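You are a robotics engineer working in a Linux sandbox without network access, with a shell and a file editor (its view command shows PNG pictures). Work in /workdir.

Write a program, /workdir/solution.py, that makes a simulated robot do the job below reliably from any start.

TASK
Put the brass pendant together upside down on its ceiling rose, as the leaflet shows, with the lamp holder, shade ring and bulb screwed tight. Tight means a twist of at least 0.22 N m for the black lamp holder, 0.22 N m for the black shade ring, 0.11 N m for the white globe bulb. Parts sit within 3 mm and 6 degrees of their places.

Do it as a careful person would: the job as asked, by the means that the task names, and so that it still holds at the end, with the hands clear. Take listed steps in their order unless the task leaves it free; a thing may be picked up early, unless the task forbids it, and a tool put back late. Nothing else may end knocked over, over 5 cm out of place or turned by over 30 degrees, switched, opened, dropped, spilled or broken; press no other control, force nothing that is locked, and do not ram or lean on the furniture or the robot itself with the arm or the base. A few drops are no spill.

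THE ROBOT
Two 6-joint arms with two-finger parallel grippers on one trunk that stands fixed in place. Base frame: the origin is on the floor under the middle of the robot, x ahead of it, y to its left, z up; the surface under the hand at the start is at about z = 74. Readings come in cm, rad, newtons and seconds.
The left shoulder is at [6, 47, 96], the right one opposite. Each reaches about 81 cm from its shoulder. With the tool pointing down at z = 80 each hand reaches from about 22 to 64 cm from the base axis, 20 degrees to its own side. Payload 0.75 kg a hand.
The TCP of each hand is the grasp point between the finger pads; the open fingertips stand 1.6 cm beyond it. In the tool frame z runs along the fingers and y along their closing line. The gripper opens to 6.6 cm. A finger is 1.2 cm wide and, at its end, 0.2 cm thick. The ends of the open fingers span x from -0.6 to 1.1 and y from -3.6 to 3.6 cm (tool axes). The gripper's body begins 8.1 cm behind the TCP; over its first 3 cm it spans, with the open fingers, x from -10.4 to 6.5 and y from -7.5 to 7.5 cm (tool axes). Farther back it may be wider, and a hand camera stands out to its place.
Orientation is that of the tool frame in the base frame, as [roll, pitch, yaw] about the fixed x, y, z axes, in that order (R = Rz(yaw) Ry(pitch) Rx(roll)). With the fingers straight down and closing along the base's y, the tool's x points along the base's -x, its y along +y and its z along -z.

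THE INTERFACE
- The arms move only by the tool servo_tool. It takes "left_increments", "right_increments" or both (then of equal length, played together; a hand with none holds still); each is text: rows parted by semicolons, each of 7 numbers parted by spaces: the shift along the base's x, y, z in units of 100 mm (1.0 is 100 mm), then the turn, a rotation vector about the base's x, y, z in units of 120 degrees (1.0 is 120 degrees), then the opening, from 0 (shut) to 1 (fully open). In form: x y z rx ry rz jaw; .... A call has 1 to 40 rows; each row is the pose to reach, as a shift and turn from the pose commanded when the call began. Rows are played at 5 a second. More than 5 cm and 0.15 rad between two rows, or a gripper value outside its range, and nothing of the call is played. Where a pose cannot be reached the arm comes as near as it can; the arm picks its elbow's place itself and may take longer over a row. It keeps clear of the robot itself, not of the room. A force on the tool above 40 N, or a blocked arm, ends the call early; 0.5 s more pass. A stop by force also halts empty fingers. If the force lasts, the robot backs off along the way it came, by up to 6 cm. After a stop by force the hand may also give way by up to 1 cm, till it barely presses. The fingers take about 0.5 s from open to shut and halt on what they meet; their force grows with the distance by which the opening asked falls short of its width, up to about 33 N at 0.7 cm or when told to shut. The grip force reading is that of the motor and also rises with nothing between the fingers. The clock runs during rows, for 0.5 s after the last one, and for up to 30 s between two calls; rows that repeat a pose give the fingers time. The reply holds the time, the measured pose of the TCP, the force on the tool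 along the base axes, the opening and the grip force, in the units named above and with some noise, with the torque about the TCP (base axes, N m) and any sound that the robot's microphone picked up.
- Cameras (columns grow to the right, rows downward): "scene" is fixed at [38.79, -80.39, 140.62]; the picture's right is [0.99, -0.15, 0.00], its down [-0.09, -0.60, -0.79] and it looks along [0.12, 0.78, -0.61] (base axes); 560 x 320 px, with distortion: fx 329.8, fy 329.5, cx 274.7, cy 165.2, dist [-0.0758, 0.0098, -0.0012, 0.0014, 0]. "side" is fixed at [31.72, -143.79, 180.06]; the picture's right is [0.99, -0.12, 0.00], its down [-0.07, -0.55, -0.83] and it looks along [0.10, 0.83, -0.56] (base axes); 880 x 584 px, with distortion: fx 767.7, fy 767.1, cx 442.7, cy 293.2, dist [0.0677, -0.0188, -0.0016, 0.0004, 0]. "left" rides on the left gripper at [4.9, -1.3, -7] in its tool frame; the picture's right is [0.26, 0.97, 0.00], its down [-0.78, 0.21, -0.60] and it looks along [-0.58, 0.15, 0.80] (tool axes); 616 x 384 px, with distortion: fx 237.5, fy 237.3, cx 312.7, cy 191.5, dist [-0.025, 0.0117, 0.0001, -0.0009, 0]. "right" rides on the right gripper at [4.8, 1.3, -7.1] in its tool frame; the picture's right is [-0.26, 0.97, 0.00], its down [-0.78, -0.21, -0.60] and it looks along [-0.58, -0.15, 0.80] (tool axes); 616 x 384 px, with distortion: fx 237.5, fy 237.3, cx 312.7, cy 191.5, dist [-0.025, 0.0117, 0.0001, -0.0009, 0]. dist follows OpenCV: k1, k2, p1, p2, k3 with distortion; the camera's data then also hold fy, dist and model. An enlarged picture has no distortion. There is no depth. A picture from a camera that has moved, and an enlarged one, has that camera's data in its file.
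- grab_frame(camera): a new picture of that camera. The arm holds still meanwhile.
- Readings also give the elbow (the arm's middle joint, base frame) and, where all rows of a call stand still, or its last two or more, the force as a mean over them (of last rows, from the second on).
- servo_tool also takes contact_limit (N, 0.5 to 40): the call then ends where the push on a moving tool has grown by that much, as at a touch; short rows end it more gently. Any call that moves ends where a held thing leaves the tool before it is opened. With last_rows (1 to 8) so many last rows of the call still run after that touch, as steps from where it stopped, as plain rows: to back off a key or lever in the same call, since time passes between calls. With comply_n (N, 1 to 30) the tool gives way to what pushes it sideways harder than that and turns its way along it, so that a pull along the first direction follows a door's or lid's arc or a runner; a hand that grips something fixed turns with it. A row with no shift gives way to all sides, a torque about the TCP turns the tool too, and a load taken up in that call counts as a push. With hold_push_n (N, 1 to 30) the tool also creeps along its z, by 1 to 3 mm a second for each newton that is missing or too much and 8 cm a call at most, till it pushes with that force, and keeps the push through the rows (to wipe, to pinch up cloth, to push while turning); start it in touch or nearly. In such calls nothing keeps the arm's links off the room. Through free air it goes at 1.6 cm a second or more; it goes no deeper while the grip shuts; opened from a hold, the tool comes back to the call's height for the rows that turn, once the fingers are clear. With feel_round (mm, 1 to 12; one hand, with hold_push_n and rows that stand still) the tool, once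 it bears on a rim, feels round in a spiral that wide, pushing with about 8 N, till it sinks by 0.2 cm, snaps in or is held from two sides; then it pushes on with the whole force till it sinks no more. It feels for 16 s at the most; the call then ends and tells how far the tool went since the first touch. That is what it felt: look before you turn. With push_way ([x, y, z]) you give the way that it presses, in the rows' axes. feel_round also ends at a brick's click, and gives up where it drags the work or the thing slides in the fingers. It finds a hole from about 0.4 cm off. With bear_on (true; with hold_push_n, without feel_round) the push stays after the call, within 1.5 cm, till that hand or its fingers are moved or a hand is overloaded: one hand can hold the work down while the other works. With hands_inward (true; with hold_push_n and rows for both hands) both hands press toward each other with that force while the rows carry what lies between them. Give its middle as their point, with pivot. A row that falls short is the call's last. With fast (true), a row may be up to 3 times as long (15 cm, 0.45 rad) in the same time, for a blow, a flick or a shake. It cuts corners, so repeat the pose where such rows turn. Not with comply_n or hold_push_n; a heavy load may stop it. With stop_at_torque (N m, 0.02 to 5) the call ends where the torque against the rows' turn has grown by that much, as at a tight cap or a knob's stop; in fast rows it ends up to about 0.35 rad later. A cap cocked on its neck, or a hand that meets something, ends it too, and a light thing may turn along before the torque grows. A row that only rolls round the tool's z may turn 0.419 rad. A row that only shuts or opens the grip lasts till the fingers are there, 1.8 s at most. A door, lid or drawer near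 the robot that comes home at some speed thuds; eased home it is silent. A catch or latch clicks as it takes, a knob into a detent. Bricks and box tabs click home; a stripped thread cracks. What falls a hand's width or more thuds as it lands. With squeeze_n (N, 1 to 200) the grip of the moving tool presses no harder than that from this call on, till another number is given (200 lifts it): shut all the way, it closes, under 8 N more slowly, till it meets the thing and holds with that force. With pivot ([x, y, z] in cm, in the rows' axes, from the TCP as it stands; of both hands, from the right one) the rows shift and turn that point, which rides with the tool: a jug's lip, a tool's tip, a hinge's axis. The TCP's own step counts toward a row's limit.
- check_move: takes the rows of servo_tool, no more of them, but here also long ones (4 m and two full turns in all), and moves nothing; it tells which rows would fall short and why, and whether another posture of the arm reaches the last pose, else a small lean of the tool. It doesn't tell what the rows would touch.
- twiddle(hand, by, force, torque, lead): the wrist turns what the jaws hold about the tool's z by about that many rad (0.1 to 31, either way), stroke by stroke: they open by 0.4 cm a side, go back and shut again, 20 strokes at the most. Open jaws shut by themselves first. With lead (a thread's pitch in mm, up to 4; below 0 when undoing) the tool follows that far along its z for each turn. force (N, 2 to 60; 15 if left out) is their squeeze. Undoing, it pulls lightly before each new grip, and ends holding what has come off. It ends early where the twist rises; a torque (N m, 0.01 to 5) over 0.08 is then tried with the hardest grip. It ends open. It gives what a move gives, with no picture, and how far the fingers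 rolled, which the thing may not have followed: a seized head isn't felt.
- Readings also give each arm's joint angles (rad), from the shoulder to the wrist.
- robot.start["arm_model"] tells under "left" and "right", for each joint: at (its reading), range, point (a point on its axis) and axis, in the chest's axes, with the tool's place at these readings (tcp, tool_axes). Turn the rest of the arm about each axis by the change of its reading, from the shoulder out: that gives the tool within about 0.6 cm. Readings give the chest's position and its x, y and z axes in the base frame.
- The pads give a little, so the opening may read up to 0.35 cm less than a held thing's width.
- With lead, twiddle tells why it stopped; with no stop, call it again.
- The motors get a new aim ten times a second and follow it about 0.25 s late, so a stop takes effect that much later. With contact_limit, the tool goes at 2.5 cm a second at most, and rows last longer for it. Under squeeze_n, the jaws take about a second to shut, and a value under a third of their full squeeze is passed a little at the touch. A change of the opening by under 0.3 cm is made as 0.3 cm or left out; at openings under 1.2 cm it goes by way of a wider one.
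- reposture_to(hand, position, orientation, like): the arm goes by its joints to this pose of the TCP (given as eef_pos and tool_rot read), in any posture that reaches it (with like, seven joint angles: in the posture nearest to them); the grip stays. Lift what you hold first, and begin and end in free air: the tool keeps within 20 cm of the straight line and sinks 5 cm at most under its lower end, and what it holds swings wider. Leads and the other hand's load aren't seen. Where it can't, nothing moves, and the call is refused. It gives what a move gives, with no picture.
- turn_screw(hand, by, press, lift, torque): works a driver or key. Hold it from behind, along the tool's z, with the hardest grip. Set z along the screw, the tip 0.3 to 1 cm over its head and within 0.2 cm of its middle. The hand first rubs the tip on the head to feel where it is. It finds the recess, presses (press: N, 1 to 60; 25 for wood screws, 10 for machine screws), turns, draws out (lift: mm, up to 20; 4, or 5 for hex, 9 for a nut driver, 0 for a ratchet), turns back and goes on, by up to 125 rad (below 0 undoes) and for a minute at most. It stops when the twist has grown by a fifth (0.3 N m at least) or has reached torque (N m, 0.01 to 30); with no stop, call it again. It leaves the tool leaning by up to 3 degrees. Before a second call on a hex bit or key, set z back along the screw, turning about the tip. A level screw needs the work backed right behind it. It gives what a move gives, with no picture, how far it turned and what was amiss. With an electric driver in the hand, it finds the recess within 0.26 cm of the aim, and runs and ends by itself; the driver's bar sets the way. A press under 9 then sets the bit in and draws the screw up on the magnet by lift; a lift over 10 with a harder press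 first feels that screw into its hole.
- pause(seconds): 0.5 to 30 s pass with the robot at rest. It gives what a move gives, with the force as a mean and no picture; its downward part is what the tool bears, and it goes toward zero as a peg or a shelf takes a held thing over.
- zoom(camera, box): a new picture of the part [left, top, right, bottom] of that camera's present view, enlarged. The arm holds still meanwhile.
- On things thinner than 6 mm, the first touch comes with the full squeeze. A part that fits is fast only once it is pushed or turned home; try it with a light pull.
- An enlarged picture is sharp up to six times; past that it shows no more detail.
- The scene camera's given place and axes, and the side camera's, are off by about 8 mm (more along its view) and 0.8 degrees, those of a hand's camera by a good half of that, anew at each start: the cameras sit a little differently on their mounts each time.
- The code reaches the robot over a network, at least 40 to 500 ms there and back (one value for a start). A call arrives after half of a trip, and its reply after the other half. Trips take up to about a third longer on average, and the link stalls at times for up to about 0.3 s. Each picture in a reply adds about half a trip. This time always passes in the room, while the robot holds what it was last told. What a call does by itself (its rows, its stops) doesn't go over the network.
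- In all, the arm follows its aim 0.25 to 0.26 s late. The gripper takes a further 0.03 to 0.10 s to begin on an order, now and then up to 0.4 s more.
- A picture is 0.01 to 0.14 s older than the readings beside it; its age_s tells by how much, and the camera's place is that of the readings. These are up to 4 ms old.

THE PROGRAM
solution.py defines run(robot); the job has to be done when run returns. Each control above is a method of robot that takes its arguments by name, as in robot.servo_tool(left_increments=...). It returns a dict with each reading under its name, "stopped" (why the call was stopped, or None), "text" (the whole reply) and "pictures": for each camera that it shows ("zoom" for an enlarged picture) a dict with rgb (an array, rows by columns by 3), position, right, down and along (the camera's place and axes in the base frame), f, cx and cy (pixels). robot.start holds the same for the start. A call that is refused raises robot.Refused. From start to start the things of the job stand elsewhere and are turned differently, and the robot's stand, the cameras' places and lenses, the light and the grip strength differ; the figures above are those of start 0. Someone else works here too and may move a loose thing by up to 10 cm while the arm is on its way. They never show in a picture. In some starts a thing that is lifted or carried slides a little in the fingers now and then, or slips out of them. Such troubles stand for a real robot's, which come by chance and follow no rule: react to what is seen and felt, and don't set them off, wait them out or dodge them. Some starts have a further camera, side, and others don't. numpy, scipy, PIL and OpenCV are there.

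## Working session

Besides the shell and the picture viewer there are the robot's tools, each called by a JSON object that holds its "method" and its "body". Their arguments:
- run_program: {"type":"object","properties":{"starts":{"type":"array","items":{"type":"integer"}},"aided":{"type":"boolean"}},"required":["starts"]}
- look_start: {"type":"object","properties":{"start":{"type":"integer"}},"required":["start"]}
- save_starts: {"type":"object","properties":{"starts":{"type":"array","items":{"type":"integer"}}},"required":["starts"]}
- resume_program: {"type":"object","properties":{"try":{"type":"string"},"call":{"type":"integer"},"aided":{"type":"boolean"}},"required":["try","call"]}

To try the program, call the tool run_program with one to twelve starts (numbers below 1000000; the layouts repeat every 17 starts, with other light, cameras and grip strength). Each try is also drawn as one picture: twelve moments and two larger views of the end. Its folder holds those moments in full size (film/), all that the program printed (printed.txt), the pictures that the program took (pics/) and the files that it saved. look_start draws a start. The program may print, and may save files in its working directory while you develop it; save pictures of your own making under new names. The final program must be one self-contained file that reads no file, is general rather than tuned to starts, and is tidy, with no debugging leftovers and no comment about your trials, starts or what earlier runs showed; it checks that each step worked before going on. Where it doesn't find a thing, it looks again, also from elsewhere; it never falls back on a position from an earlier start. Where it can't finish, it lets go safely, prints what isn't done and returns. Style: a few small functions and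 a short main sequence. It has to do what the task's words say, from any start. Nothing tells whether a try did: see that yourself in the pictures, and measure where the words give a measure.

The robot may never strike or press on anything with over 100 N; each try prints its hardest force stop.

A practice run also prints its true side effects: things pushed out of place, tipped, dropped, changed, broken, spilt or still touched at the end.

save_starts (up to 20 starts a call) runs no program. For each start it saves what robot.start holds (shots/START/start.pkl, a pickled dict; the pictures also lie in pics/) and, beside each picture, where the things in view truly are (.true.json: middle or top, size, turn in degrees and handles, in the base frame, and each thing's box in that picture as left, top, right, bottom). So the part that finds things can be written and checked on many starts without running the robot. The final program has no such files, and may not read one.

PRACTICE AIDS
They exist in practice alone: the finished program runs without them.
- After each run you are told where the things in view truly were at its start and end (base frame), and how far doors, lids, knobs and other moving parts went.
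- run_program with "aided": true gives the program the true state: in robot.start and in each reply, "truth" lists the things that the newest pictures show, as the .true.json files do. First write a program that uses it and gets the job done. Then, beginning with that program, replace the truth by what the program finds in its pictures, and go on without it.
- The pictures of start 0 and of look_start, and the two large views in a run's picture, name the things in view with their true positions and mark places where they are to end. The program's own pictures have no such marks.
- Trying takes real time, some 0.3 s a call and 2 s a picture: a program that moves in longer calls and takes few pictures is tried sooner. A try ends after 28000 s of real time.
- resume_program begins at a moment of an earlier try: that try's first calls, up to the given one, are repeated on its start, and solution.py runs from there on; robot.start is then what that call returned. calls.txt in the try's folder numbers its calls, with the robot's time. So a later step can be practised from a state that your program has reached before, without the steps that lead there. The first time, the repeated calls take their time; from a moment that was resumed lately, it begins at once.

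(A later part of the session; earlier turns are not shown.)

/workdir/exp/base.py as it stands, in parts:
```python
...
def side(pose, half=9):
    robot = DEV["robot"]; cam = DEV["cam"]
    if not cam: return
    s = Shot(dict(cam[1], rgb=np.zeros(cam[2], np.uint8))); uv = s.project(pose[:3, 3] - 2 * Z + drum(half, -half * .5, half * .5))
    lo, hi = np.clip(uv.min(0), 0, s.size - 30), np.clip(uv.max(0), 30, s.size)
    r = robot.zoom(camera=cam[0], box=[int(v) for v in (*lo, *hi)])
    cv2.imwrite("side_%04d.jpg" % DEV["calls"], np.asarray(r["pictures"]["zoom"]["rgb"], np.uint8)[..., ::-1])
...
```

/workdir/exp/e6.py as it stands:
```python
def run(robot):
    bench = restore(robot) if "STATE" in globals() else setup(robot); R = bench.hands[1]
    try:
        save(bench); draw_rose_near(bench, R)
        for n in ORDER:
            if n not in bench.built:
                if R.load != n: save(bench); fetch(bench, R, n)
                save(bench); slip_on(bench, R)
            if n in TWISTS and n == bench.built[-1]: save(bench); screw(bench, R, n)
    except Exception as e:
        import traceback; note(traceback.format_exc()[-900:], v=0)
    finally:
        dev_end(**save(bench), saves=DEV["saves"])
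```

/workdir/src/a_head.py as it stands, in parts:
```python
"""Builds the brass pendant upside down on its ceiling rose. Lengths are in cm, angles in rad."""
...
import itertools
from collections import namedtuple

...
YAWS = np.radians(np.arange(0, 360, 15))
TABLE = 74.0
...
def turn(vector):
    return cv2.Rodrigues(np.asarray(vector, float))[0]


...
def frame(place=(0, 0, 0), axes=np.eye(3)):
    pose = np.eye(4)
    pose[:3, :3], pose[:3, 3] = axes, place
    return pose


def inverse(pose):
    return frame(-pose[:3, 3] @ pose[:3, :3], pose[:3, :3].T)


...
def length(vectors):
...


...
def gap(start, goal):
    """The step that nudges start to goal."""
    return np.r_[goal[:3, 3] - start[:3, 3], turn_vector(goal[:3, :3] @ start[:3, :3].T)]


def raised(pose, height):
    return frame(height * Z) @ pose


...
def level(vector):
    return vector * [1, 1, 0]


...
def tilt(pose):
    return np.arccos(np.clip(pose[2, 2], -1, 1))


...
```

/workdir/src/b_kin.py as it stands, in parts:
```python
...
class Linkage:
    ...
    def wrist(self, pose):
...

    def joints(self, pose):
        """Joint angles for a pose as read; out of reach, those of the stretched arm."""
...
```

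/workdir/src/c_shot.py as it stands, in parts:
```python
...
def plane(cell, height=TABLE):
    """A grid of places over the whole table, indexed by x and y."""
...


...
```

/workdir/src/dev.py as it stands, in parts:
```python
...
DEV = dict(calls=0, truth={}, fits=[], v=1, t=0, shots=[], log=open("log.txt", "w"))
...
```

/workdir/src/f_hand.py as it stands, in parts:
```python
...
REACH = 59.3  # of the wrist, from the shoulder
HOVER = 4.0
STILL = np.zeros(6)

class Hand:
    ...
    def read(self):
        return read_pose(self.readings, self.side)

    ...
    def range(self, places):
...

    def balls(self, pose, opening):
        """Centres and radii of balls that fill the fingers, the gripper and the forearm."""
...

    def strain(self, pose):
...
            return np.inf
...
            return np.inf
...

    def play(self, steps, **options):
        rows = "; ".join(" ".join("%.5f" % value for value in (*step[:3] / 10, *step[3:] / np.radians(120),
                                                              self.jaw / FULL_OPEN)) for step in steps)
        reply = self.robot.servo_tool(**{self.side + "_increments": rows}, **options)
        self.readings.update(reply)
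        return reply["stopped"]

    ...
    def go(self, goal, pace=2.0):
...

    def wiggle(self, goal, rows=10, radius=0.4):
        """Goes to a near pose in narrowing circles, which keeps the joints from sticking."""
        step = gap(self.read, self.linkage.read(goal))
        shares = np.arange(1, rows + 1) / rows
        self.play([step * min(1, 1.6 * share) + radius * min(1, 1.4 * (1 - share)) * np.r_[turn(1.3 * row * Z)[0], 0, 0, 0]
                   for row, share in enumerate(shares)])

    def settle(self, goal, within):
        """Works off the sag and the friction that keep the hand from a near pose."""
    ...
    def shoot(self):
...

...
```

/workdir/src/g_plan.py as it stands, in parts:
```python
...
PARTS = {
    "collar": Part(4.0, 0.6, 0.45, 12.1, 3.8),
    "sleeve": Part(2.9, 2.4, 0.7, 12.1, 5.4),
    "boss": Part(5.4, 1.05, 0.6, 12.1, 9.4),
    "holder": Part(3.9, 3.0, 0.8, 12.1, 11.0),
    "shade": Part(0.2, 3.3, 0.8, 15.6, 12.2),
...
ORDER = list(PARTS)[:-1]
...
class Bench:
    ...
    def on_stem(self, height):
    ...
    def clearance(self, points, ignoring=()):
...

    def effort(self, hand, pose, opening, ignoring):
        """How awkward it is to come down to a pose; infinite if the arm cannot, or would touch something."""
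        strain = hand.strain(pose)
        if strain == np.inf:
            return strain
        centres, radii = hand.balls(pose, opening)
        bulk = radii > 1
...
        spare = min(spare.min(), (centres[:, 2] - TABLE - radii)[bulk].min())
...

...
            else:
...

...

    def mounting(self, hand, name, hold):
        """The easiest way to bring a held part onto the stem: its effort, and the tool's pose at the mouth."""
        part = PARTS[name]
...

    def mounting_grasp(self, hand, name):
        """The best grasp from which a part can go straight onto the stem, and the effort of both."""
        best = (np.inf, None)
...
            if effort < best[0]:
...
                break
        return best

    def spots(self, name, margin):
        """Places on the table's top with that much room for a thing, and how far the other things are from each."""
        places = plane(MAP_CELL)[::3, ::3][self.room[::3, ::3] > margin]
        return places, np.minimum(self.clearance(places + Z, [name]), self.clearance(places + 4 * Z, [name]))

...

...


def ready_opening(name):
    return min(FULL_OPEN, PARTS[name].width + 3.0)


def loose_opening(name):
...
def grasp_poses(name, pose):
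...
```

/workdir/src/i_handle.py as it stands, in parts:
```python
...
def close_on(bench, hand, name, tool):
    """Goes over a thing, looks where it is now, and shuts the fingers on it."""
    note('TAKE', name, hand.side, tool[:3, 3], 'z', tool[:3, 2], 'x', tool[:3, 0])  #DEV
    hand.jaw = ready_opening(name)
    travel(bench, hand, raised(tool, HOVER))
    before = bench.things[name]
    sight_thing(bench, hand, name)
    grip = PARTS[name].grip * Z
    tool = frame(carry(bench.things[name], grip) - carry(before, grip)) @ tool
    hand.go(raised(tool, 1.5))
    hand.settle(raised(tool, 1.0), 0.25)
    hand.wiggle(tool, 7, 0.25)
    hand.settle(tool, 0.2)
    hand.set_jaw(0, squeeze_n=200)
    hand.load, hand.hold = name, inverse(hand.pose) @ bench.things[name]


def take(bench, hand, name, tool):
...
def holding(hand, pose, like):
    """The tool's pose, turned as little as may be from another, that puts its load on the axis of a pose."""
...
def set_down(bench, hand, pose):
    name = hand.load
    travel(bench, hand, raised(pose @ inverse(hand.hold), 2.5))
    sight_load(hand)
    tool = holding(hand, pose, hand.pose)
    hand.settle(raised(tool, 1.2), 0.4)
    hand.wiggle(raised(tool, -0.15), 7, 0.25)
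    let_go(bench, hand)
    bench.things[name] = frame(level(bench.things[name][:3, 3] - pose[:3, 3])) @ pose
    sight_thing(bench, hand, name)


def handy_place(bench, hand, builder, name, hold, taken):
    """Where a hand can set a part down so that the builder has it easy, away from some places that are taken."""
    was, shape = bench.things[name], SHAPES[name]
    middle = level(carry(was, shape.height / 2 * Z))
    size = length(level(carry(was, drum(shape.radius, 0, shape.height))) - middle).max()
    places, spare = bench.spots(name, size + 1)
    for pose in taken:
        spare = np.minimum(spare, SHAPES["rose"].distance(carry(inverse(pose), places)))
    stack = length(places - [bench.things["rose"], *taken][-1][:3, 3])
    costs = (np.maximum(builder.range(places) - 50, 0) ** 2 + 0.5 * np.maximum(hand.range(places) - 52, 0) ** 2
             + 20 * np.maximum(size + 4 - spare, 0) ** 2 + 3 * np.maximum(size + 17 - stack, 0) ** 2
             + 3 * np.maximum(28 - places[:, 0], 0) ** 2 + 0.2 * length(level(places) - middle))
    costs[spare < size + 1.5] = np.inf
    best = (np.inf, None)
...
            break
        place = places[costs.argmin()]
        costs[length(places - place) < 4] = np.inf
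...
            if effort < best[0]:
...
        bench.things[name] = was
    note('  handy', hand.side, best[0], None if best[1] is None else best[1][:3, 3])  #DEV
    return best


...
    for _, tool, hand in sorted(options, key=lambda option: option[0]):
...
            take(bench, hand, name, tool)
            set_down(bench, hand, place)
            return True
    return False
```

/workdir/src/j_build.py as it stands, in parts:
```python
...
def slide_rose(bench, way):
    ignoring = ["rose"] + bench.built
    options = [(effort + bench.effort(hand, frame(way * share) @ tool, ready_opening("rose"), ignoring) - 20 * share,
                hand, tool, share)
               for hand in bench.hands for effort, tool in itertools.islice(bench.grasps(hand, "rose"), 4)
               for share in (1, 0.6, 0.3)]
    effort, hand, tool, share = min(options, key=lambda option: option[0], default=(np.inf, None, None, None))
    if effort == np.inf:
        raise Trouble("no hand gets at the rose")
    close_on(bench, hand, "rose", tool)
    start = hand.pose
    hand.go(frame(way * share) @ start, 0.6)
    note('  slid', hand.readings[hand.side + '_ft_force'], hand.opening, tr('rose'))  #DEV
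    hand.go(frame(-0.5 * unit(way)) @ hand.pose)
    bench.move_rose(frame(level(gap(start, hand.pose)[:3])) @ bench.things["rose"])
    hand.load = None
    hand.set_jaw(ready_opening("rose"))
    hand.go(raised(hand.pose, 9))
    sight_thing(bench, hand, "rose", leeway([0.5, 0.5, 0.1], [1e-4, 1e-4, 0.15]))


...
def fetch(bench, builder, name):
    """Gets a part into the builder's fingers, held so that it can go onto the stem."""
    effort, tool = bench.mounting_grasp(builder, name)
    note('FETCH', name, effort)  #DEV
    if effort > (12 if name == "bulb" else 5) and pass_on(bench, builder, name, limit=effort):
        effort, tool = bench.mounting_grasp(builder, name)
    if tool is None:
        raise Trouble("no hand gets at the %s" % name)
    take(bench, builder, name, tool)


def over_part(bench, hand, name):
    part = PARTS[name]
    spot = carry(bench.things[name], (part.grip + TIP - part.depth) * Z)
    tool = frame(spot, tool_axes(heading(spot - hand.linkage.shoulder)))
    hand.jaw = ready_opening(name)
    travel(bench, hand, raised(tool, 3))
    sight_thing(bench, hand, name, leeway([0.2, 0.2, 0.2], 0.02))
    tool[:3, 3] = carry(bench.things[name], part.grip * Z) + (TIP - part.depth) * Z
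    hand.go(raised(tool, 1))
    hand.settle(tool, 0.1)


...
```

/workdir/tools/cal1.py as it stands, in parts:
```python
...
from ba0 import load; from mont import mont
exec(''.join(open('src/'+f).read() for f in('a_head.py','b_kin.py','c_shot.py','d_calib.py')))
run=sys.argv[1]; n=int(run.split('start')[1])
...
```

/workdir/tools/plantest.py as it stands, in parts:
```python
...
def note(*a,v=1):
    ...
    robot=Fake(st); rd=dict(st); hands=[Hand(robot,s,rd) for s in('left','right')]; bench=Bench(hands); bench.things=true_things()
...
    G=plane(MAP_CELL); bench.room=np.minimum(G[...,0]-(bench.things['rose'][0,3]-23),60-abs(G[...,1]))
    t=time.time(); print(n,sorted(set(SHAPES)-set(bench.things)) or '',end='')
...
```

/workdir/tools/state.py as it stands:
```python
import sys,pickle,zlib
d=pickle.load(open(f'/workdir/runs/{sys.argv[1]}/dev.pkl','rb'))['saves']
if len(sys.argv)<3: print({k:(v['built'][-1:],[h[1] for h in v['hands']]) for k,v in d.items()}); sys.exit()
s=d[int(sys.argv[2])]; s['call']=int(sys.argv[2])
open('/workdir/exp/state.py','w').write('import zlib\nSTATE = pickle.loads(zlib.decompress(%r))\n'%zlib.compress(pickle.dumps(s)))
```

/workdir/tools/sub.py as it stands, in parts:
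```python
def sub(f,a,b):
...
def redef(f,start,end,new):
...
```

```bash
cd /workdir; python3 - <<'E'
exec(open('tools/sub.py').read())
sub('a_head.py','import itertools\n','import heapq\nimport itertools\n')
sub('a_head.py','    return np.linalg.norm(vectors, axis=-1)','    return np.sqrt(np.einsum("...i,...i", vectors, vectors))')
redef('f_hand.py','    def strain(','    def play(','''    def strain(self, pose):
        """How hard it is for the arm to take a pose and to hover over it; infinite if it cannot."""
        pose = frame(-self.linkage.flaws[15:18]) @ pose
        stretch = length(self.linkage.wrist(pose) + [0 * Z, HOVER * Z]).max()
        if not 18 < stretch < REACH:
            return np.inf
        _, upper, _, twist, pitch, roll = self.linkage.joints(pose) - self.linkage.flaws[:6]
        if upper > 1.38 or abs(twist) > 1.3 or not 0.25 < pitch < 2.1 or abs(roll) > 2.85:
            return np.inf
        return (max(0, stretch - 53, 28 - stretch) / 5) ** 2 + 0.3 * twist ** 2 + 0.05 * roll ** 2

''')
sub('f_hand.py','STILL = ','HOVER = 4.0\nSTILL = ')
sub('g_plan.py','HOVER = 4.0\n','')
redef('g_plan.py','    def effort(','    def spots(','''    def effort(self, hand, pose, opening, ignoring):
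        """How awkward it is to come down to a pose; infinite if the arm cannot, or would touch something."""
        strain = hand.strain(pose)
        if strain == np.inf:
            return strain
        centres, radii = hand.balls(pose, opening)
        bulk = radii > 1
        spare = self.clearance(centres + np.arange(0, 15, 2.5)[:, None, None] * Z, ignoring) - radii - 0.5 * bulk
        spare = min(spare.min(), (centres[:, 2] - TABLE - radii)[bulk].min())
        return strain + 3 * max(0, 1.5 - spare) ** 2 if spare > 0.2 else np.inf

    def easiest(self, hand, options, opening, ignoring):
        """Yields the feasible ones of some (cost, tool pose), cheapest first, with their efforts added to the costs."""
        queue = sorted((cost + hand.strain(tool), index, cost, tool) for index, (cost, tool) in enumerate(options))
        while queue and queue[0][0] < np.inf:
            total, index, cost, tool = heapq.heappop(queue)
            if cost is None:
                yield total, tool
            else:
                heapq.heappush(queue, (cost + self.effort(hand, tool, opening, ignoring), index, None, tool))

    def grasps(self, hand, name, price=lambda hold: 0):
        """Yields the ways for a hand to take a thing, easiest first, one for each slant of the thing in the fingers."""
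        pose, slants = self.things[name], set()
        options = [(4 * (np.pi - tilt(tool)) ** 2 + price(inverse(tool) @ pose), tool) for tool in grasp_poses(name, pose)]
        for effort, tool in self.easiest(hand, options, ready_opening(name), [name] + self.built * (name == "rose")):
            slant = tuple((pose[:3, 2] @ tool[:3, :3]).round(1))
            if slant not in slants:
                slants.add(slant)
                yield effort, tool

    def mounting(self, hand, name, hold):
        """The easiest way to bring a held part onto the stem: its effort, and the tool's pose at the mouth."""
        part = PARTS[name]
        tools = [self.on_stem(part.seat + 1.1) @ frame(axes=turn(yaw * Z)) @ inverse(hold) for yaw in YAWS]
        options = [(hand.strain(raised(tool, part.mouth - part.seat - 1.1)), tool) for tool in tools]
        for effort, tool in self.easiest(hand, options, loose_opening(name), set(ORDER) - {"shade"} | {name}):
            return effort, raised(tool, part.mouth - part.seat - 1.1)
        return np.inf, None

    def mounting_grasp(self, hand, name):
        """The best grasp from which a part can go straight onto the stem, and the effort of both."""
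        best = (np.inf, None)
        for effort, tool in self.grasps(hand, name, lambda hold: 6 * (np.pi - tilt(hold)) ** 2 if hold[2, 2] < -0.5 else np.inf):
            if effort < best[0]:
                best = cheapest([best, (effort + self.mounting(hand, name, inverse(tool) @ self.things[name])[0], tool)])
            if best[0] < effort + 1.5:
                break
        return best

''')
sub('g_plan.py','def ready_opening(','''def cheapest(options, otherwise=(np.inf, None)):
    return min(options, key=lambda option: option[0], default=otherwise)


def ready_opening(''')
redef('i_handle.py','    best = (np.inf, None)\n    for rank',None,'''    costs[spare < size + 1.5] = np.inf
    best = (np.inf, None)
    for rank in range(10):
        if costs.min(initial=np.inf) == np.inf or best[0] < 4 + 2 * rank:
            break
        place = places[costs.argmin()]
        costs[length(places - place) < 4] = np.inf
        options = [(0, frame(level(place), turn(yaw * Z)) @ frame(-middle) @ was @ inverse(hold)) for yaw in YAWS[::2]]
        for effort, tool in itertools.islice(bench.easiest(hand, options, loose_opening(name), [name]), 1 + 11 * (tilt(was) > 0.3)):
            if effort < best[0]:
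                bench.things[name] = tool @ hold
                best = cheapest([best, (effort + bench.mounting_grasp(builder, name)[0], tool @ hold)])
        bench.things[name] = was
    note('  handy', hand.side, best[0], None if best[1] is None else best[1][:3, 3])  #DEV
    return best


def pass_on(bench, builder, name, taken=(), limit=np.inf):
    """Moves a part, with whichever hand gets at it best, to where the builder's effort is under a limit."""
    options = [(*option, hand) for hand in bench.hands for option in itertools.islice(bench.grasps(hand, name), 5)]
    for _, tool, hand in sorted(options, key=lambda option: option[0]):
        effort, place = handy_place(bench, hand, builder, name, inverse(tool) @ bench.things[name], taken)
        if effort < limit:
            take(bench, hand, name, tool)
            set_down(bench, hand, place)
            return True
    return False


''')
sub('j_build.py','and pass_on(bench, builder, name):','and pass_on(bench, builder, name, limit=effort):')
sub('j_build.py','for effort, tool in bench.grasps(hand, "rose") for','for effort, tool in itertools.islice(bench.grasps(hand, "rose"), 4)\n               for')
sub('/workdir/tools/plantest.py',"    G=plane(","    bench.things.setdefault('leaflet',frame((max(58,bench.things['rose'][0,3]+18),bench.things['rose'][1,3],74)))\n    G=plane(")
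E
tools/build.sh exp/base.py exp/e6.py; export OMP_NUM_THREADS=1 OPENBLAS_NUM_THREADS=1; (timeout 500 python3 tools/plantest.py "range(9)" > tmp/p1.txt 2>&1 &  timeout 500 python3 tools/plantest.py "range(9,17)" > tmp/p2.txt 2>&1; wait); cat tmp/p1.txt tmp/p2.txt
```

```text
1272 solution.py
0         track [ 42.4 -11.4  74. ] ['washer']
 wash:R0        track [ 43.6 -12.6  74. ] []
 rose:R22 coll:L0 coll:R0 slee:L0 slee:R0 boss:R0 hold:L0 hold:R0 shad:R0 wash:R0 ring:R0 bulb:L0 bulb:R40  4s
1  coll:L0 coll:R0 slee:R22 boss:R22 hold:L0 hold:R0 shad:R0 wash:R0 ring:R0 bulb:L0 bulb:R-31  2s
2  coll:R12 slee:L22 slee:R0 boss:L50 boss:R0 hold:R0 shad:R0 wash:R0 ring:R0 bulb:L0 bulb:R31  2s
3         track [ 46.  -16.2  74. ] []
 rose:R0 coll:L31 coll:R0 slee:R0 boss:R22 hold:R22 shad:R0 wash:R0 ring:R0 bulb:L0 bulb:R31  2s
4         track [ 47.2 -18.6  74. ] []
 rose:R0 coll:L31 coll:R0 slee:R12 boss:L0 boss:R0 hold:R22 shad:R0 wash:R0 ring:R0 bulb:L12 bulb:R31  3s
5         track [ 41.2 -10.2  74. ] ['washer']
 wash:R0        track [40. -9. 74.] []
 rose:R22 coll:L12 coll:R12 slee:L12 slee:R12 boss:L0 boss:R12 hold:L0 hold:R12 shad:R0 wash:R0 ring:R0 bulb:R31  3s
6         track [ 47.2 -17.4  74. ] []
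 rose:R12 coll:L12 coll:R0 slee:R12 boss:R31 hold:L0 hold:R0 shad:R0 wash:R-12 ring:R0 bulb:L31 bulb:R40  3s
7         track [ 42.4 -11.4  74. ] ['washer']
 wash:R0        track [ 42.4 -11.4  74. ] []
 rose:R22 coll:L0 coll:R12 slee:R31 boss:L31 boss:R12 hold:L0 hold:R12 shad:R0 wash:R0 ring:R0 bulb:L31 bulb:R40  3s
8         track [ 41.2 -10.2  74. ] []
 rose:R12 coll:L0 coll:R0 slee:R31 boss:L-12 boss:R12 hold:L0 hold:R0 shad:R0 wash:R-12 ring:R0 TROUBLE no hand gets at the bulb  2s
9         track [40. -9. 74.] ['washer']
 wash:R0        track [40. -9. 74.] []
 rose:R12 coll:R12 slee:L12 slee:R12 boss:L0 boss:R12 hold:L12 hold:R12 shad:R0 wash:R0 ring:R0 bulb:R50  3s
10         track [37.6 -7.8 74. ] ['sleeve']
 slee:R0        track [37.6 -7.8 74. ] []
 rose:R22 coll:L0 coll:R12 slee:R0 boss:L12 boss:R31 hold:R22 shad:R0 wash:R0 ring:R0 bulb:L0 bulb:R31  4s
11         track [31.6 -3.  74. ] []
 rose:L12 coll:L22 coll:R22 slee:L22 slee:R12 boss:L0 boss:R22 hold:L0 hold:R22 shad:R0 wash:R0 ring:R0 bulb:L-22 bulb:R50  3s
12         track [36.4 -6.6 74. ] []
 rose:R0 coll:L0 coll:R12 slee:L0 slee:R12 boss:L0 boss:R12 hold:R31 shad:R0 wash:R0 ring:R0 bulb:L-31 bulb:R31  3s
13  coll:R22 slee:L22 slee:R0 boss:R22 hold:R12 shad:R0 wash:R0 ring:R-12 bulb:L0 bulb:R31  2s
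14         track [38.8 -9.  74. ] ['sleeve', 'washer']
 slee:L0        track [37.6 -7.8 74. ] ['washer']
 wash:R0        track [37.6 -7.8 74. ] []
 rose:R22 coll:L0 coll:R22 slee:L0 slee:R22 boss:L0 boss:R22 hold:L0 hold:R22 shad:R0 wash:R0 ring:R0 bulb:L0 bulb:R31  5s
15         track [35.2 -5.4 74. ] []
 rose:R12 coll:L-22 coll:R12 slee:L22 slee:R12 boss:L0 boss:R12 hold:L0 hold:R12 shad:R0 wash:R0 ring:R-12 bulb:R31 bulb:R50  3s
16         track [ 48.4 -19.8  74. ] ['shade']
 shad:R0        track [ 48.4 -19.8  74. ] []
 rose:R22 coll:L0 coll:R0 slee:L0 slee:R0 boss:R22 hold:L12 hold:R0 shad:R0 wash:R0 ring:R0 bulb:L22 bulb:R40  3s
```

{"method": "run_program", "body": {"starts": [3], "aided": true}}

```text
start 3: the program ran to its end; ended at 327 s after 167 calls; force stops 0; side effects: none; picture: runs/011_start3/film.png
truly, at the start (base frame, cm): pendant ceiling rose middle [48.2, -14.6, 80.0], turned -88.0 degrees; small brass collar middle [59.5, 7.6, 74.8], turned -21.0 degrees; walnut sleeve middle [33.6, 1.3, 76.0], turned -39.0 degrees; wide brass boss middle [31.8, 10.2, 74.8], turned -140.0 degrees; brass dome shade middle [64.6, -39.6, 76.1], turned -176.0 degrees; red heat washer middle [46.2, -37.1, 74.4], turned -111.0 degrees; black lamp holder middle [45.5, 5.5, 76.3], turned -125.0 degrees; black shade ring middle [33.5, -40.7, 74.6], turned 166.0 degrees; white globe bulb middle [45.7, 24.5, 76.0], turned 47.0 degrees; bulb block middle [52.0, 16.0, 75.0], turned -90.0 degrees
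truly, at the end (base frame, cm): pendant ceiling rose middle [46.7, -15.8, 80.0], turned -90.0 degrees; small brass collar middle [46.7, -15.8, 78.6], turned -143.0 degrees; walnut sleeve middle [46.7, -15.8, 81.4], turned -62.0 degrees; wide brass boss middle [46.6, -15.8, 84.2], turned -168.0 degrees; brass dome shade middle [64.6, -39.6, 76.1], turned -176.0 degrees; red heat washer middle [46.2, -37.1, 74.4], turned -111.0 degrees; black lamp holder middle [37.3, 8.7, 76.3], turned -116.0 degrees; black shade ring middle [33.5, -40.7, 74.6], turned 166.0 degrees; white globe bulb middle [45.7, 24.5, 76.0], turned 47.0 degrees; bulb block middle [52.0, 16.0, 75.0], turned -90.0 degrees; pendant leaflet middle [77.2, -4.1, 87.3], turned -92.0 degrees
[167 327s] Traceback (most recent call last):
  File "solution.py", line 1267, in run
    save(bench); slip_on(bench, R)
                 ~~~~~~~^^^^^^^^^^
  File "solution.py", line 1084, in slip_on
    tool = line_up(bench, hand)
  File "solution.py", line 1071, in line_up
    travel(bench, hand, frame(aside + 3 * Z) @ tool)
    ~~~~~~^^^^^^^^^^^^^^^^^^^^^^^^^^^^^^^^^^^^^^^^^^
  File "solution.py", line 861, in travel
    hand.follow(bench.route(hand, goal))
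    ~~~~~~~~~~~^^^^^^^^^^^^^^^^^^^^^^^^^
  File "solution.py", line 588, in follow
    raise Trouble("the %s hand was %s" % (self.side, stopped))
<run_path>.Trouble: the right hand was stopped in row 8 (right hand): the held thing left the tool; the commanded pose is now the measured one
```

```bash
cd /workdir; d=$(ls -d runs/* | tail -1); echo $d; cut -c1-250 $d/log.txt | grep -v "squeeze_n\|route" | head -150
```

```text
runs/011_start3
[43 79s] calib 44 2266 0.109 [297 196 268 125 236 240 322 171 127 273 298 286 266  84  92 202 208 190  79 146 196 230]
[44 79s] fingers left 0.874 [ 0.02 -0.05 -0.04]
[45 79s] fingers right 0.8 [0.03 0.   0.04]
[45 79s] calib 6 2778 0.087 [347 271 311 141 280 278 346 191 134 320 355 316 346 163 177 230 307 209 108 213 228 285]
[45 79s] rose 0.789 [-0.18 -0.02  0.03  0.   -0.   -0.01]
[45 79s] collar 0.725 [-0.07 -0.03  0.   -0.   -0.   -0.  ]
[45 79s] sleeve 0.901 [-0.07 -0.01 -0.02  0.   -0.   -0.  ]
[45 79s] boss 0.785 [-0.02  0.03 -0.05  0.   -0.   -0.  ]
[45 79s] shade 0.863 [-0.27 -0.08 -0.04  0.   -0.    0.  ]
[45 79s] washer 0.851 [-0.23 -0.01 -0.   -0.   -0.   -0.  ]
[45 79s] holder 0.787 [-0.02 -0.   -0.02 -0.    0.   -0.  ]
[45 79s] ring 0.678 [-0.15  0.04 -0.03 -0.   -0.    0.  ]
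[45 79s] bulb 0.412 [ 4.92 -5.34  0.02 -0.    0.   -3.08]
[45 79s] block 0.754 [-0.08 -0.02 -0.02 -0.   -0.   -0.  ]
[45 79s] SAVED
[45 79s]   track [ 46.   -16.2   74.03] []
[45 79s] TAKE rose right [ 48.22 -14.47  80.23] z [ 0.  0. -1.] x [-0.79 -0.62 -0.  ]
[47 97s]   sight 0.794 [-0.    0.03 -0.04] [-0.   -0.   -0.09]
[47 97s]     vs truth rose [-0.18  0.01  0.05] tilt 0.0/0
[48 98s]    settle [0.22 0.22 0.04] [ 0.22 -0.54  0.11]
[49 101s]    settle [-0.19 -0.1   0.21] [ 0.13 -0.23  0.24]
[50 103s]    settle [-0.    0.04 -0.07] [ 0.11 -0.09  0.15]
[52 107s]   slid [11.9, 9.4, -0.6] 0.96 rose [46.8, -15.7, 80.0] yaw -90.0 tilt 0
[56 111s]   sight 0.819 [0.27 0.14 0.03] [-0.   -0.   -1.63]
[56 111s]     vs truth rose [-0.15 -0.04  0.08] tilt 0.0/0
[56 111s] SAVED
[56 111s] FETCH collar inf
[56 111s]   handy left 3.52 [28. -3. 74.]
[56 111s] TAKE collar left [59.16  7.84 75.93] z [ 0.36 -0.37 -0.86] x [-0.6   0.61 -0.52]
[60 122s]   sight 0.711 [-0.02  0.05  0.02] [-0. -0.  0.]
[60 122s]     vs truth collar [-0.09  0.02  0.02] tilt 0.0/0
[61 124s]    settle [ 0.1  -0.14 -0.35] [-0.01 -0.31 -0.26]
[62 126s]    settle [ 0.1  -0.23  0.04] [-0.01 -0.05 -0.36]
[63 128s]    settle [-0.14 -0.01  0.04] [ 0.11  0.07 -0.08]
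[66 131s]   sight 0.743 [0.07 0.14 0.01] [-0.35 -0.73 -0.19]
[66 131s]   hold [0.76 0.05 1.74] [-30.43  -0.16] 3.87
[66 131s]     vs truth collar [-0.14 -0.    0.03] tilt 0.6/1
[69 138s]   sight 0.796 [-0.01  0.04 -0.01] [ 0.21 -0.08  0.05]
[69 138s]   hold [0.79 0.02 1.73] [-30.63  -0.07] 3.87
[69 138s]     vs truth collar [-0.02  0.08 -0.04] tilt 1.9/2
[69 138s]    settle [-0.41  0.3  -3.55] [ 1.02 -1.59  0.  ]
[70 142s]    settle [-0.04 -0.17  0.02] [ 0.03 -0.21 -0.48]
[74 147s]   sight 0.748 [-0.09 -0.   -0.07] [ 0. -0. -0.]
[74 147s]     vs truth collar [-0.17  0.02 -0.06] tilt 0.0/0
[74 147s] TAKE collar right [28.05 -2.66 75.72] z [ 0.  0. -1.] x [-0.49 -0.87 -0.  ]
[79 161s]   sight 0.674 [-0.02  0.06 -0.02] [ 0.  0. -0.]
[79 161s]     vs truth collar [-0.19  0.07 -0.08] tilt 0.0/0
[80 163s]    settle [ 0.19  0.44 -0.19] [ 0.56 -0.41  0.3 ]
[81 165s]    settle [ 0.   -0.31  0.09] [-0.01  0.03  0.3 ]
[82 168s]    settle [0.01 0.14 0.44] [ 0.49  0.05 -0.24]
[83 170s]    settle [-0.02  0.06 -0.4 ] [-0.08  0.32 -0.17]
[86 173s]   sight 0.649 [0.02 0.06 0.02] [ 0.38 -0.48 -0.03]
[86 173s]   hold [ 0.29 -0.03  2.17] [0.05 0.29] 3.84
[86 173s]     vs truth collar [-0.14  0.03 -0.01] tilt 0.9/1
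[86 173s] SAVED
[86 173s] MOUNT collar
[87 177s]    settle [-0.33 -0.4  -1.15] [-0.69  1.05  0.32]
[88 180s]    settle [ 0.09 -0.35  0.14] [-0.09 -0.1  -0.03]
[89 180s]   sight 0.732 [0.02 0.04 0.  ] [ 0.03 -0.19 -0.03]
[89 180s]   hold [ 0.25 -0.01  2.17] [0.22 0.38] 3.84
[89 180s]     vs truth collar [-0.15 -0.01 -0.01] tilt 0.1/1
[90 180s]   sight 0.781 [-0.02  0.01  0.03] [-0.   -0.   -1.81]
[90 180s]     vs truth rose [-0.17 -0.04  0.11] tilt 0.0/0
[91 180s]   sight 0.404 [-0.02  0.03  0.01] [-0. -0. -0.]
[91 180s]     vs truth rose [-0.18 -0.01  0.12] tilt 0.0/0
[92 182s]    settle [ 0.06  0.06 -0.06] [ 0.72 -0.95 -0.37]
[93 185s]    settle [0.04 0.07 0.  ] [-0.07  0.02  0.42]
[93 185s]   depth [-0.04 -0.07  0.7 ] [3.6, 3.2, -1.5] collar [46.6, -15.9, 87.7] yaw -135.0 tilt 1 | rose [46.7, -15.8, 80.0] yaw -90.0 tilt 0
[95 190s]   depth [0.1  0.12 0.1 ] [-0.6, -0.7, 0.1] collar [46.7, -15.7, 87.1] yaw -135.0 tilt 1 | rose [46.7, -15.8, 80.0] yaw -90.0 tilt 0
[96 194s]   > servo_tool right {'hold_push_n': 5, 'feel_round': 4, 'push_way': [0, 0, -1]} STOP:stopped in row 3 (right hand): it sank and bears again, or is held from two sides; the commanded pose is now the measured one ['the right tool went since 
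[97 194s]   depth [ 0.23  0.15 -1.22] [-2.5, -1.5, -1.2] collar [46.8, -15.8, 85.8] yaw -142.0 tilt 14 | rose [46.7, -15.8, 80.0] yaw -90.0 tilt 0
[98 200s]   depth [ 0.23  0.15 -7.56] [-0.9, -0.1, 1.8] collar [46.7, -15.8, 79.6] yaw -143.0 tilt 6 | rose [46.7, -15.8, 80.0] yaw -90.0 tilt 0
[102 203s]   sight 0.696 [ 0.01 -0.01 -0.11] [-0.06  0.03  0.  ]
[102 203s]     vs truth collar [-0.17 -0.02 -0.03] tilt 0.1/0
[102 203s] SAVED
[102 203s] FETCH sleeve 0.319
[102 203s] TAKE sleeve right [33.68  1.49 77.28] z [ 0.  0. -1.] x [-0.59 -0.81 -0.  ]
[104 208s]   sight 0.818 [-0.04  0.04 -0.09] [0. 0. 0.]
[104 208s]     vs truth sleeve [-0.11  0.03 -0.11] tilt 0.0/0
[105 210s]    settle [-0.19  0.25 -0.45] [0.05 0.19 0.31]
[106 213s]    settle [0.26 0.16 0.49] [ 0.41 -0.07  0.22]
[107 215s]    settle [-0.11  0.01  0.  ] [ 0.47 -0.15 -0.21]
[108 218s]    settle [-0.01 -0.06 -0.27] [-0.42 -0.02  0.1 ]
[111 220s]   sight 0.722 [ 0.    0.07 -0.  ] [ 0.03  0.15 -0.07]
[111 220s]   hold [ 0.35 -0.03  3.56] [-0.62  0.19] 2.79
[111 220s]     vs truth sleeve [-0.08  0.13 -0.11] tilt 1.8/1
[111 220s] SAVED
[111 220s] MOUNT sleeve
[112 224s]    settle [-0.42 -0.62 -0.35] [-0.2   0.27  0.02]
[113 227s]    settle [ 0.16 -0.08 -0.08] [ 0.02  0.13 -0.1 ]
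[114 227s]   sight 0.65 [ 0.01  0.01 -0.02] [-0.04  0.1   0.  ]
[114 227s]   hold [ 0.34 -0.03  3.58] [-0.73  0.17] 2.79
[114 227s]     vs truth sleeve [-0.08  0.07 -0.07] tilt 0.1/0
[115 227s]   sight 0.763 [ 0.02 -0.04  0.04] [-0.   -0.   -0.27]
[115 227s]     vs truth rose [-0.16 -0.05  0.16] tilt 0.0/0
[116 227s]   sight 0.323 [-0.01  0.03  0.01] [-0. -0.  0.]
[116 227s]     vs truth rose [-0.18 -0.02  0.17] tilt 0.0/0
[117 230s]    settle [-0.18  0.07 -1.14] [ 0.08 -0.13  0.04]
[118 232s]    settle [ 0.24 -0.01 -0.23] [-0.42  0.37 -0.15]
[119 235s]    settle [-0.04 -0.19 -0.8 ] [-0.53  0.79 -0.1 ]
[120 238s]    settle [-0.03  0.12  0.07] [-0.1   0.1   0.05]
[121 240s]   depth [-0.03 -0.04  0.67] [-3.5, -2.7, -1.6] sleeve [46.6, -15.9, 89.0] yaw -62.0 tilt 0 | rose [46.7, -15.8, 80.0] yaw -90.0 tilt 0
[123 246s]   depth [ 0.04  0.   -0.77] [-0.1, 0.6, 0.7] sleeve [46.7, -15.8, 87.5] yaw -62.0 tilt 1 | rose [46.7, -15.8, 80.0] yaw -90.0 tilt 0
[124 246s]   depth [ 0.04  0.   -0.77] [-0.1, 0.6, 0.7] sleeve [46.7, -15.8, 87.5] yaw -62.0 tilt 1 | rose [46.7, -15.8, 80.0] yaw -90.0 tilt 0
[125 252s]   depth [ 0.01 -0.01 -6.47] [3.5, 2.2, 1.4] sleeve [46.6, -15.9, 81.9] yaw -62.0 tilt 0 | rose [46.7, -15.8, 80.0] yaw -90.0 tilt 0
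[129 255s]   sight 0.783 [ 0.01  0.04 -0.18] [0.1  0.08 0.  ]
[129 255s]     vs truth sleeve [-0.16  0.02 -0.06] tilt 0.1/0
[129 255s] SAVED
[129 255s] FETCH boss 1.565
[129 255s] TAKE boss right [31.8  10.26 76.03] z [ 0.08  0.19 -0.98] x [-0.39 -0.9  -0.21]
[131 260s]   sight 0.825 [-0.03  0.05 -0.04] [-0.  0. -0.]
[131 260s]     vs truth boss [-0.05  0.08 -0.09] tilt 0.0/0
[132 262s]    settle [-0.24  0.2  -0.68] [-0.26  0.07  0.14]
[133 265s]    settle [0.21 0.19 0.65] [ 0.75 -0.33 -0.06]
[134 267s]    settle [0.09 0.32 1.25] [ 0.96 -0.43  0.03]
[135 270s]    settle [-0.06  0.05  0.27] [ 0.27 -0.13  0.17]
[136 272s]    settle [ 0.03 -0.24 -0.46] [-0.51  0.29  0.17]
[137 275s]    settle [0.   0.17 0.03] [-0.09  0.03 -0.  ]
[140 278s]   sight 0.867 [0.09 0.14 0.46] [ 0.36 -0.42  0.02]
[140 278s]   hold [0.24 0.   1.89] [-11.64   0.19] 5.25
[140 278s]     vs truth boss [-0.13  0.13 -0.12] tilt 0.8/1
[140 278s] SAVED
[140 278s] MOUNT boss
[141 282s]    settle [-0.26 -0.88 -1.29] [-0.71  0.63  0.13]
[142 285s]    settle [ 0.12  0.06 -0.09] [-0.27  0.04 -0.12]
[143 285s]   sight 0.904 [-0.02 -0.04 -0.16] [0.12 0.02 0.01]
[143 285s]   hold [ 0.31 -0.01  2.04] [-11.58   0.09] 5.25
[143 285s]     vs truth boss [-0.17  0.09 -0.04] tilt 0.4/0
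[144 285s]   sight 0.633 [-0.02 -0.03  0.01] [ 0.   -0.    3.28]
[144 285s]     vs truth rose [-0.2  -0.05  0.18] tilt 0.0/0
[145 285s]   sight 0.431 [-0.02  0.04  0.  ] [-0. -0. -0.]
[145 285s]     vs truth rose [-0.22 -0.01  0.18] tilt 0.0/0
[146 288s]    settle [-0.14 -0.09 -0.92] [-0.02 -0.15  0.12]
[147 290s]    settle [ 0.09  0.12 -0.53] [-0.08  0.63 -0.11]
[148 293s]    settle [ 0.   -0.12 -0.56] [-0.43  0.78 -0.16]
[149 296s]    settle [-0.02 -0.01  0.02] [-0.04 -0.03 -0.08]
[149 296s]   depth [0.02 0.01 0.68] [-0.5, -0.3, -0.5] boss [46.6, -15.8, 87.7] yaw -168.0 tilt 1 | rose [46.7, -15.8, 80.0] yaw -90.0 tilt 0
[151 301s]   depth [ 0.03 -0.07 -0.73] [-0.1, -0.6, 1.3] boss [46.6, -15.9, 86.3] yaw -168.0 tilt 0 | rose [46.7, -15.8, 80.0] yaw -90.0 tilt 0
[152 301s]   depth [ 0.03 -0.07 -0.73] [-0.1, -0.6, 1.3] boss [46.6, -15.9, 86.3] yaw -168.0 tilt 0 | rose [46.7, -15.8, 80.0] yaw -90.0 tilt 0
[153 304s]   depth [ 0.01 -0.   -2.38] [1.6, 1.8, 1.4] boss [46.6, -15.8, 84.7] yaw -168.0 tilt 0 | rose [46.7, -15.8, 80.0] yaw -90.0 tilt 0
[157 307s]   sight 0.925 [ 0.02  0.04 -0.13] [ 0.29 -0.32 -0.  ]
[157 307s]     vs truth boss [-0.11  0.03  0.  ] tilt 0.4/0
[157 307s] SAVED
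[157 307s] FETCH holder 2.453
[157 307s] TAKE holder right [45.43  5.45 77.81] z [ 0.26  0.27 -0.93] x [-0.65 -0.66 -0.37]
[159 312s]   sight 0.774 [-0.03  0.07 -0.06] [0. 0. 0.]
[159 312s]     vs truth holder [-0.05  0.07 -0.09] tilt 0.0/0
[160 314s]    settle [-0.    0.07 -0.31] [ 0.24  0.15 -0.08]
[161 316s]    settle [-0.11  0.28  0.29] [ 0.4  -0.18  0.26]
[162 319s]    settle [0.21 0.16 0.79] [ 0.23 -0.25  0.25]
```

```bash
cd /workdir; d=runs/011_start3; cut -c1-330 $d/log.txt | grep -v "route" | sed -n '157,172p'; grep "^\[96" $d/log.txt | cut -c230-500; python3 tools/mont.py tmp/m.jpg 3 500 $d/side_009*.jpg $d/film/$(ls $d/film | tail -1) $d/fit_01[56]*holder*.jpg; ls $d/film
```

```text
[164 323s]   > servo_tool right {'squeeze_n': 200}   [45.7, 5.34, 77.95] F [0.4, 0.3, -0.1] M [-0.06, -0.01, -0.01] open 3.78 33.3
[166 324s]   sight 0.807 [-0.08 -0.09 -0.19] [-1.67  1.24 -0.01]
[166 324s]   hold [ 1.6  -0.02  3.66] [-23.97   0.19] 3.75
[166 324s]     vs truth holder [-0.06  0.04 -0.06] tilt 3.2/2
[166 324s] SAVED
[166 324s] MOUNT holder
[167 327s]   > servo_tool right {} STOP:stopped in row 8 (right hand): the held thing left the tool; the commanded pose is now the measured one ['heard: thud'] [45.21, 5.15, 94.55] F [2.5, 3.7, 3.0] M [-0.17, 0.14, -0.02] open 0.0 25.8
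[167 327s] Traceback (most recent call last):
  File "solution.py", line 1267, in run
    save(bench); slip_on(bench, R)
                 ~~~~~~~^^^^^^^^^^
  File "solution.py", line 1084, in slip_on
    tool = line_up(bench, hand)
  File "solution.py", line 1071, in line_up
    travel(bench, hand, frame(aside + 3 * Z) @ tool)
    ~~~~~~^^^^^^^^^^^^^^^^^^^^^^^^^^^^^^^^^^^^^^^^^^
ight tool went since the first touch: [-0.04, -0.03, -0.99]'] [46.96, -15.49, 87.29] F [-2.5, -1.5, -1.2] M [0.12, -0.17, -0.01] open 3.72 29.8
00_0s.png
01_21s.png
02_43s.png
03_68s.png
04_97s.png
05_115s.png
06_136s.png
07_161s.png
08_190s.png
09_238s.png
10_282s.png
11_327s.png
```

View /workdir/tmp/m.jpg

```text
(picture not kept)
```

```bash
cd /workdir
python3 - <<'E'
exec(open('tools/sub.py').read())
sub('f_hand.py','    def wiggle(','''    def lower(self, goal):
        """Comes down to a pose in stages, so that the shoulder's friction always acts the same way."""
        for height in (2.0, 0.8, 0):
            if self.pose[2, 3] > goal[2, 3] + height:
                self.go(raised(goal, height), 0.6)
        for _ in range(3):
            short = gap(self.pose, goal)[2]
            if short < -0.12:
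                self.play([np.r_[short * Z, 0, 0, 0]] * 2)
        note('   lower', gap(self.pose, goal)[:3], np.degrees(gap(self.pose, goal)[3:]), v=2)  #DEV

    def wiggle(''')
sub('i_handle.py','''    hand.go(raised(tool, 1.5))
    hand.settle(raised(tool, 1.0), 0.25)
    hand.wiggle(tool, 7, 0.25)
    hand.settle(tool, 0.2)
''','''    hand.lower(tool)
''')
sub('i_handle.py','''    tool = holding(hand, pose, hand.pose)
    hand.settle(raised(tool, 1.2), 0.4)
    hand.wiggle(raised(tool, -0.15), 7, 0.25)
''','''    hand.lower(raised(holding(hand, pose, hand.pose), -0.08))
''')
sub('i_handle.py','inverse(hand.hold), 2.5))','inverse(hand.hold), HOVER))')
sub('j_build.py','''    hand.go(raised(tool, 1))
    hand.settle(tool, 0.1)''','''    hand.lower(tool)
    hand.settle(tool, 0.12)''')
sub('/workdir/exp/e6.py','''    except Exception as e:
''','''    except Exception as e:
        side(R.pose); R.shoot()
''')
E
python3 tools/state.py 011_start3 157; tools/build.sh exp/state.py exp/base.py exp/e6.py; cat > tools/log.sh <<'E'
#!/bin/bash
# usage: log.sh [run] [extra grep -v pattern]
cd /workdir; d=runs/${1:-$(ls runs | tail -1)}; echo $d; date
grep -v "squeeze_n\|route\|settle\|SAVED${2:+\|$2}" $d/log.txt | sed "s/; the commanded pose is now the measured one/ (cmd=meas)/; s/the commanded pose now lies on the row's line, as far along as the tool got/(cmd on line)/; s/servo_tool //; s/'push_way': \[0, 0, -1\]//; s/stopped in row/row/; s/  */ /g" | cut -c1-${W:-330}
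E
chmod +x tools/log.sh
```

```text
1281 solution.py
```

{"method": "resume_program", "body": {"try": "011_start3", "call": 157, "aided": true}}

```text
start 3: the program ran to its end; ended at 325 s after 13 calls; force stops 0; side effects: none; picture: runs/012_start3/film.png
truly, at the start (base frame, cm): pendant ceiling rose middle [48.2, -14.6, 80.0], turned -88.0 degrees; small brass collar middle [59.5, 7.6, 74.8], turned -21.0 degrees; walnut sleeve middle [33.6, 1.3, 76.0], turned -39.0 degrees; wide brass boss middle [31.8, 10.2, 74.8], turned -140.0 degrees; brass dome shade middle [64.6, -39.6, 76.1], turned -176.0 degrees; red heat washer middle [46.2, -37.1, 74.4], turned -111.0 degrees; black lamp holder middle [45.5, 5.5, 76.3], turned -125.0 degrees; black shade ring middle [33.5, -40.7, 74.6], turned 166.0 degrees; white globe bulb middle [45.7, 24.5, 76.0], turned 47.0 degrees; bulb block middle [52.0, 16.0, 75.0], turned -90.0 degrees
truly, at the end (base frame, cm): pendant ceiling rose middle [46.7, -15.8, 80.0], turned -90.0 degrees; small brass collar middle [46.7, -15.8, 78.6], turned -143.0 degrees; walnut sleeve middle [46.7, -15.8, 81.4], turned -62.0 degrees; wide brass boss middle [46.6, -15.8, 84.2], turned -168.0 degrees; brass dome shade middle [64.6, -39.6, 76.1], turned -176.0 degrees; red heat washer middle [46.2, -37.1, 74.4], turned -111.0 degrees; black lamp holder middle [45.3, 4.5, 76.3], turned -124.0 degrees; black shade ring middle [33.5, -40.7, 74.6], turned 166.0 degrees; white globe bulb middle [45.7, 24.5, 76.0], turned 47.0 degrees; bulb block middle [52.0, 16.0, 75.0], turned -90.0 degrees; pendant leaflet middle [77.2, -4.1, 87.3], turned -92.0 degrees
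[170 324s] Traceback (most recent call last):
  File "solution.py", line 1275, in run
    save(bench); slip_on(bench, R)
                 ~~~~~~~^^^^^^^^^^
  File "solution.py", line 1090, in slip_on
    tool = line_up(bench, hand)
  File "solution.py", line 1077, in line_up
    travel(bench, hand, frame(aside + 3 * Z) @ tool)
    ~~~~~~^^^^^^^^^^^^^^^^^^^^^^^^^^^^^^^^^^^^^^^^^^
  File "solution.py", line 872, in travel
    hand.follow(bench.route(hand, goal))
    ~~~~~~~~~~~^^^^^^^^^^^^^^^^^^^^^^^^^
  File "solution.py", line 588, in follow
    raise Trouble("the %s hand was %s" % (self.side, stopped))
<run_path>.Trouble: the right hand was stopped in row 9 (right hand): the held thing left the tool; the commanded pose is now the measured one
```

```bash
/workdir/tools/log.sh | head -150
```

```text
runs/012_start3
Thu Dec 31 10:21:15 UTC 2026
[159 0s] FETCH holder 2.453
[159 0s] TAKE holder right [45.43 5.45 77.81] z [ 0.26 0.27 -0.93] x [-0.65 -0.66 -0.37]
[161 312s] sight 0.787 [-0.03 0.07 -0.07] [0. 0. 0.]
[161 312s] vs truth holder [-0.05 0.07 -0.1 ] tilt 0.0/0
[164 317s] lower [-0.13 0.01 0.08] [-0. 0.07 0.15]
[167 320s] sight 0.781 [ 0.07 -0.02 0.15] [-0.72 0.56 0.12]
[167 320s] hold [ 1.39 -0.01 3.29] [-23.23 0.13] 3.78
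[167 320s] vs truth holder [-0.05 0.15 0.18] tilt 2.9/1
[167 320s] MOUNT holder
[168 324s] > right {} STOP:row 9 (right hand): the held thing left the tool (cmd=meas) ['heard: thud'] [45.18, 4.76, 94.16] F [-8.5, -10.9, -2.5] M [0.14, -0.19, -0.03] open 0.0 23.8
[170 324s] Traceback (most recent call last):
 File "solution.py", line 1275, in run
 save(bench); slip_on(bench, R)
 ~~~~~~~^^^^^^^^^^
 File "solution.py", line 1090, in slip_on
 tool = line_up(bench, hand)
 File "solution.py", line 1077, in line_up
 travel(bench, hand, frame(aside + 3 * Z) @ tool)
 ~~~~~~^^^^^^^^^^^^^^^^^^^^^^^^^^^^^^^^^^^^^^^^^^
 File "solution.py", line 872, in travel
 ~~~~~~~~~~~^^^^^^^^^^^^^^^^^^^^^^^^^
 File "solution.py", line 588, in follow
 raise Trouble("the %s hand was %s" % (self.side, stopped))
<run_path>.Trouble: the right hand was row 9 (right hand): the held thing left the tool (cmd=meas)
```

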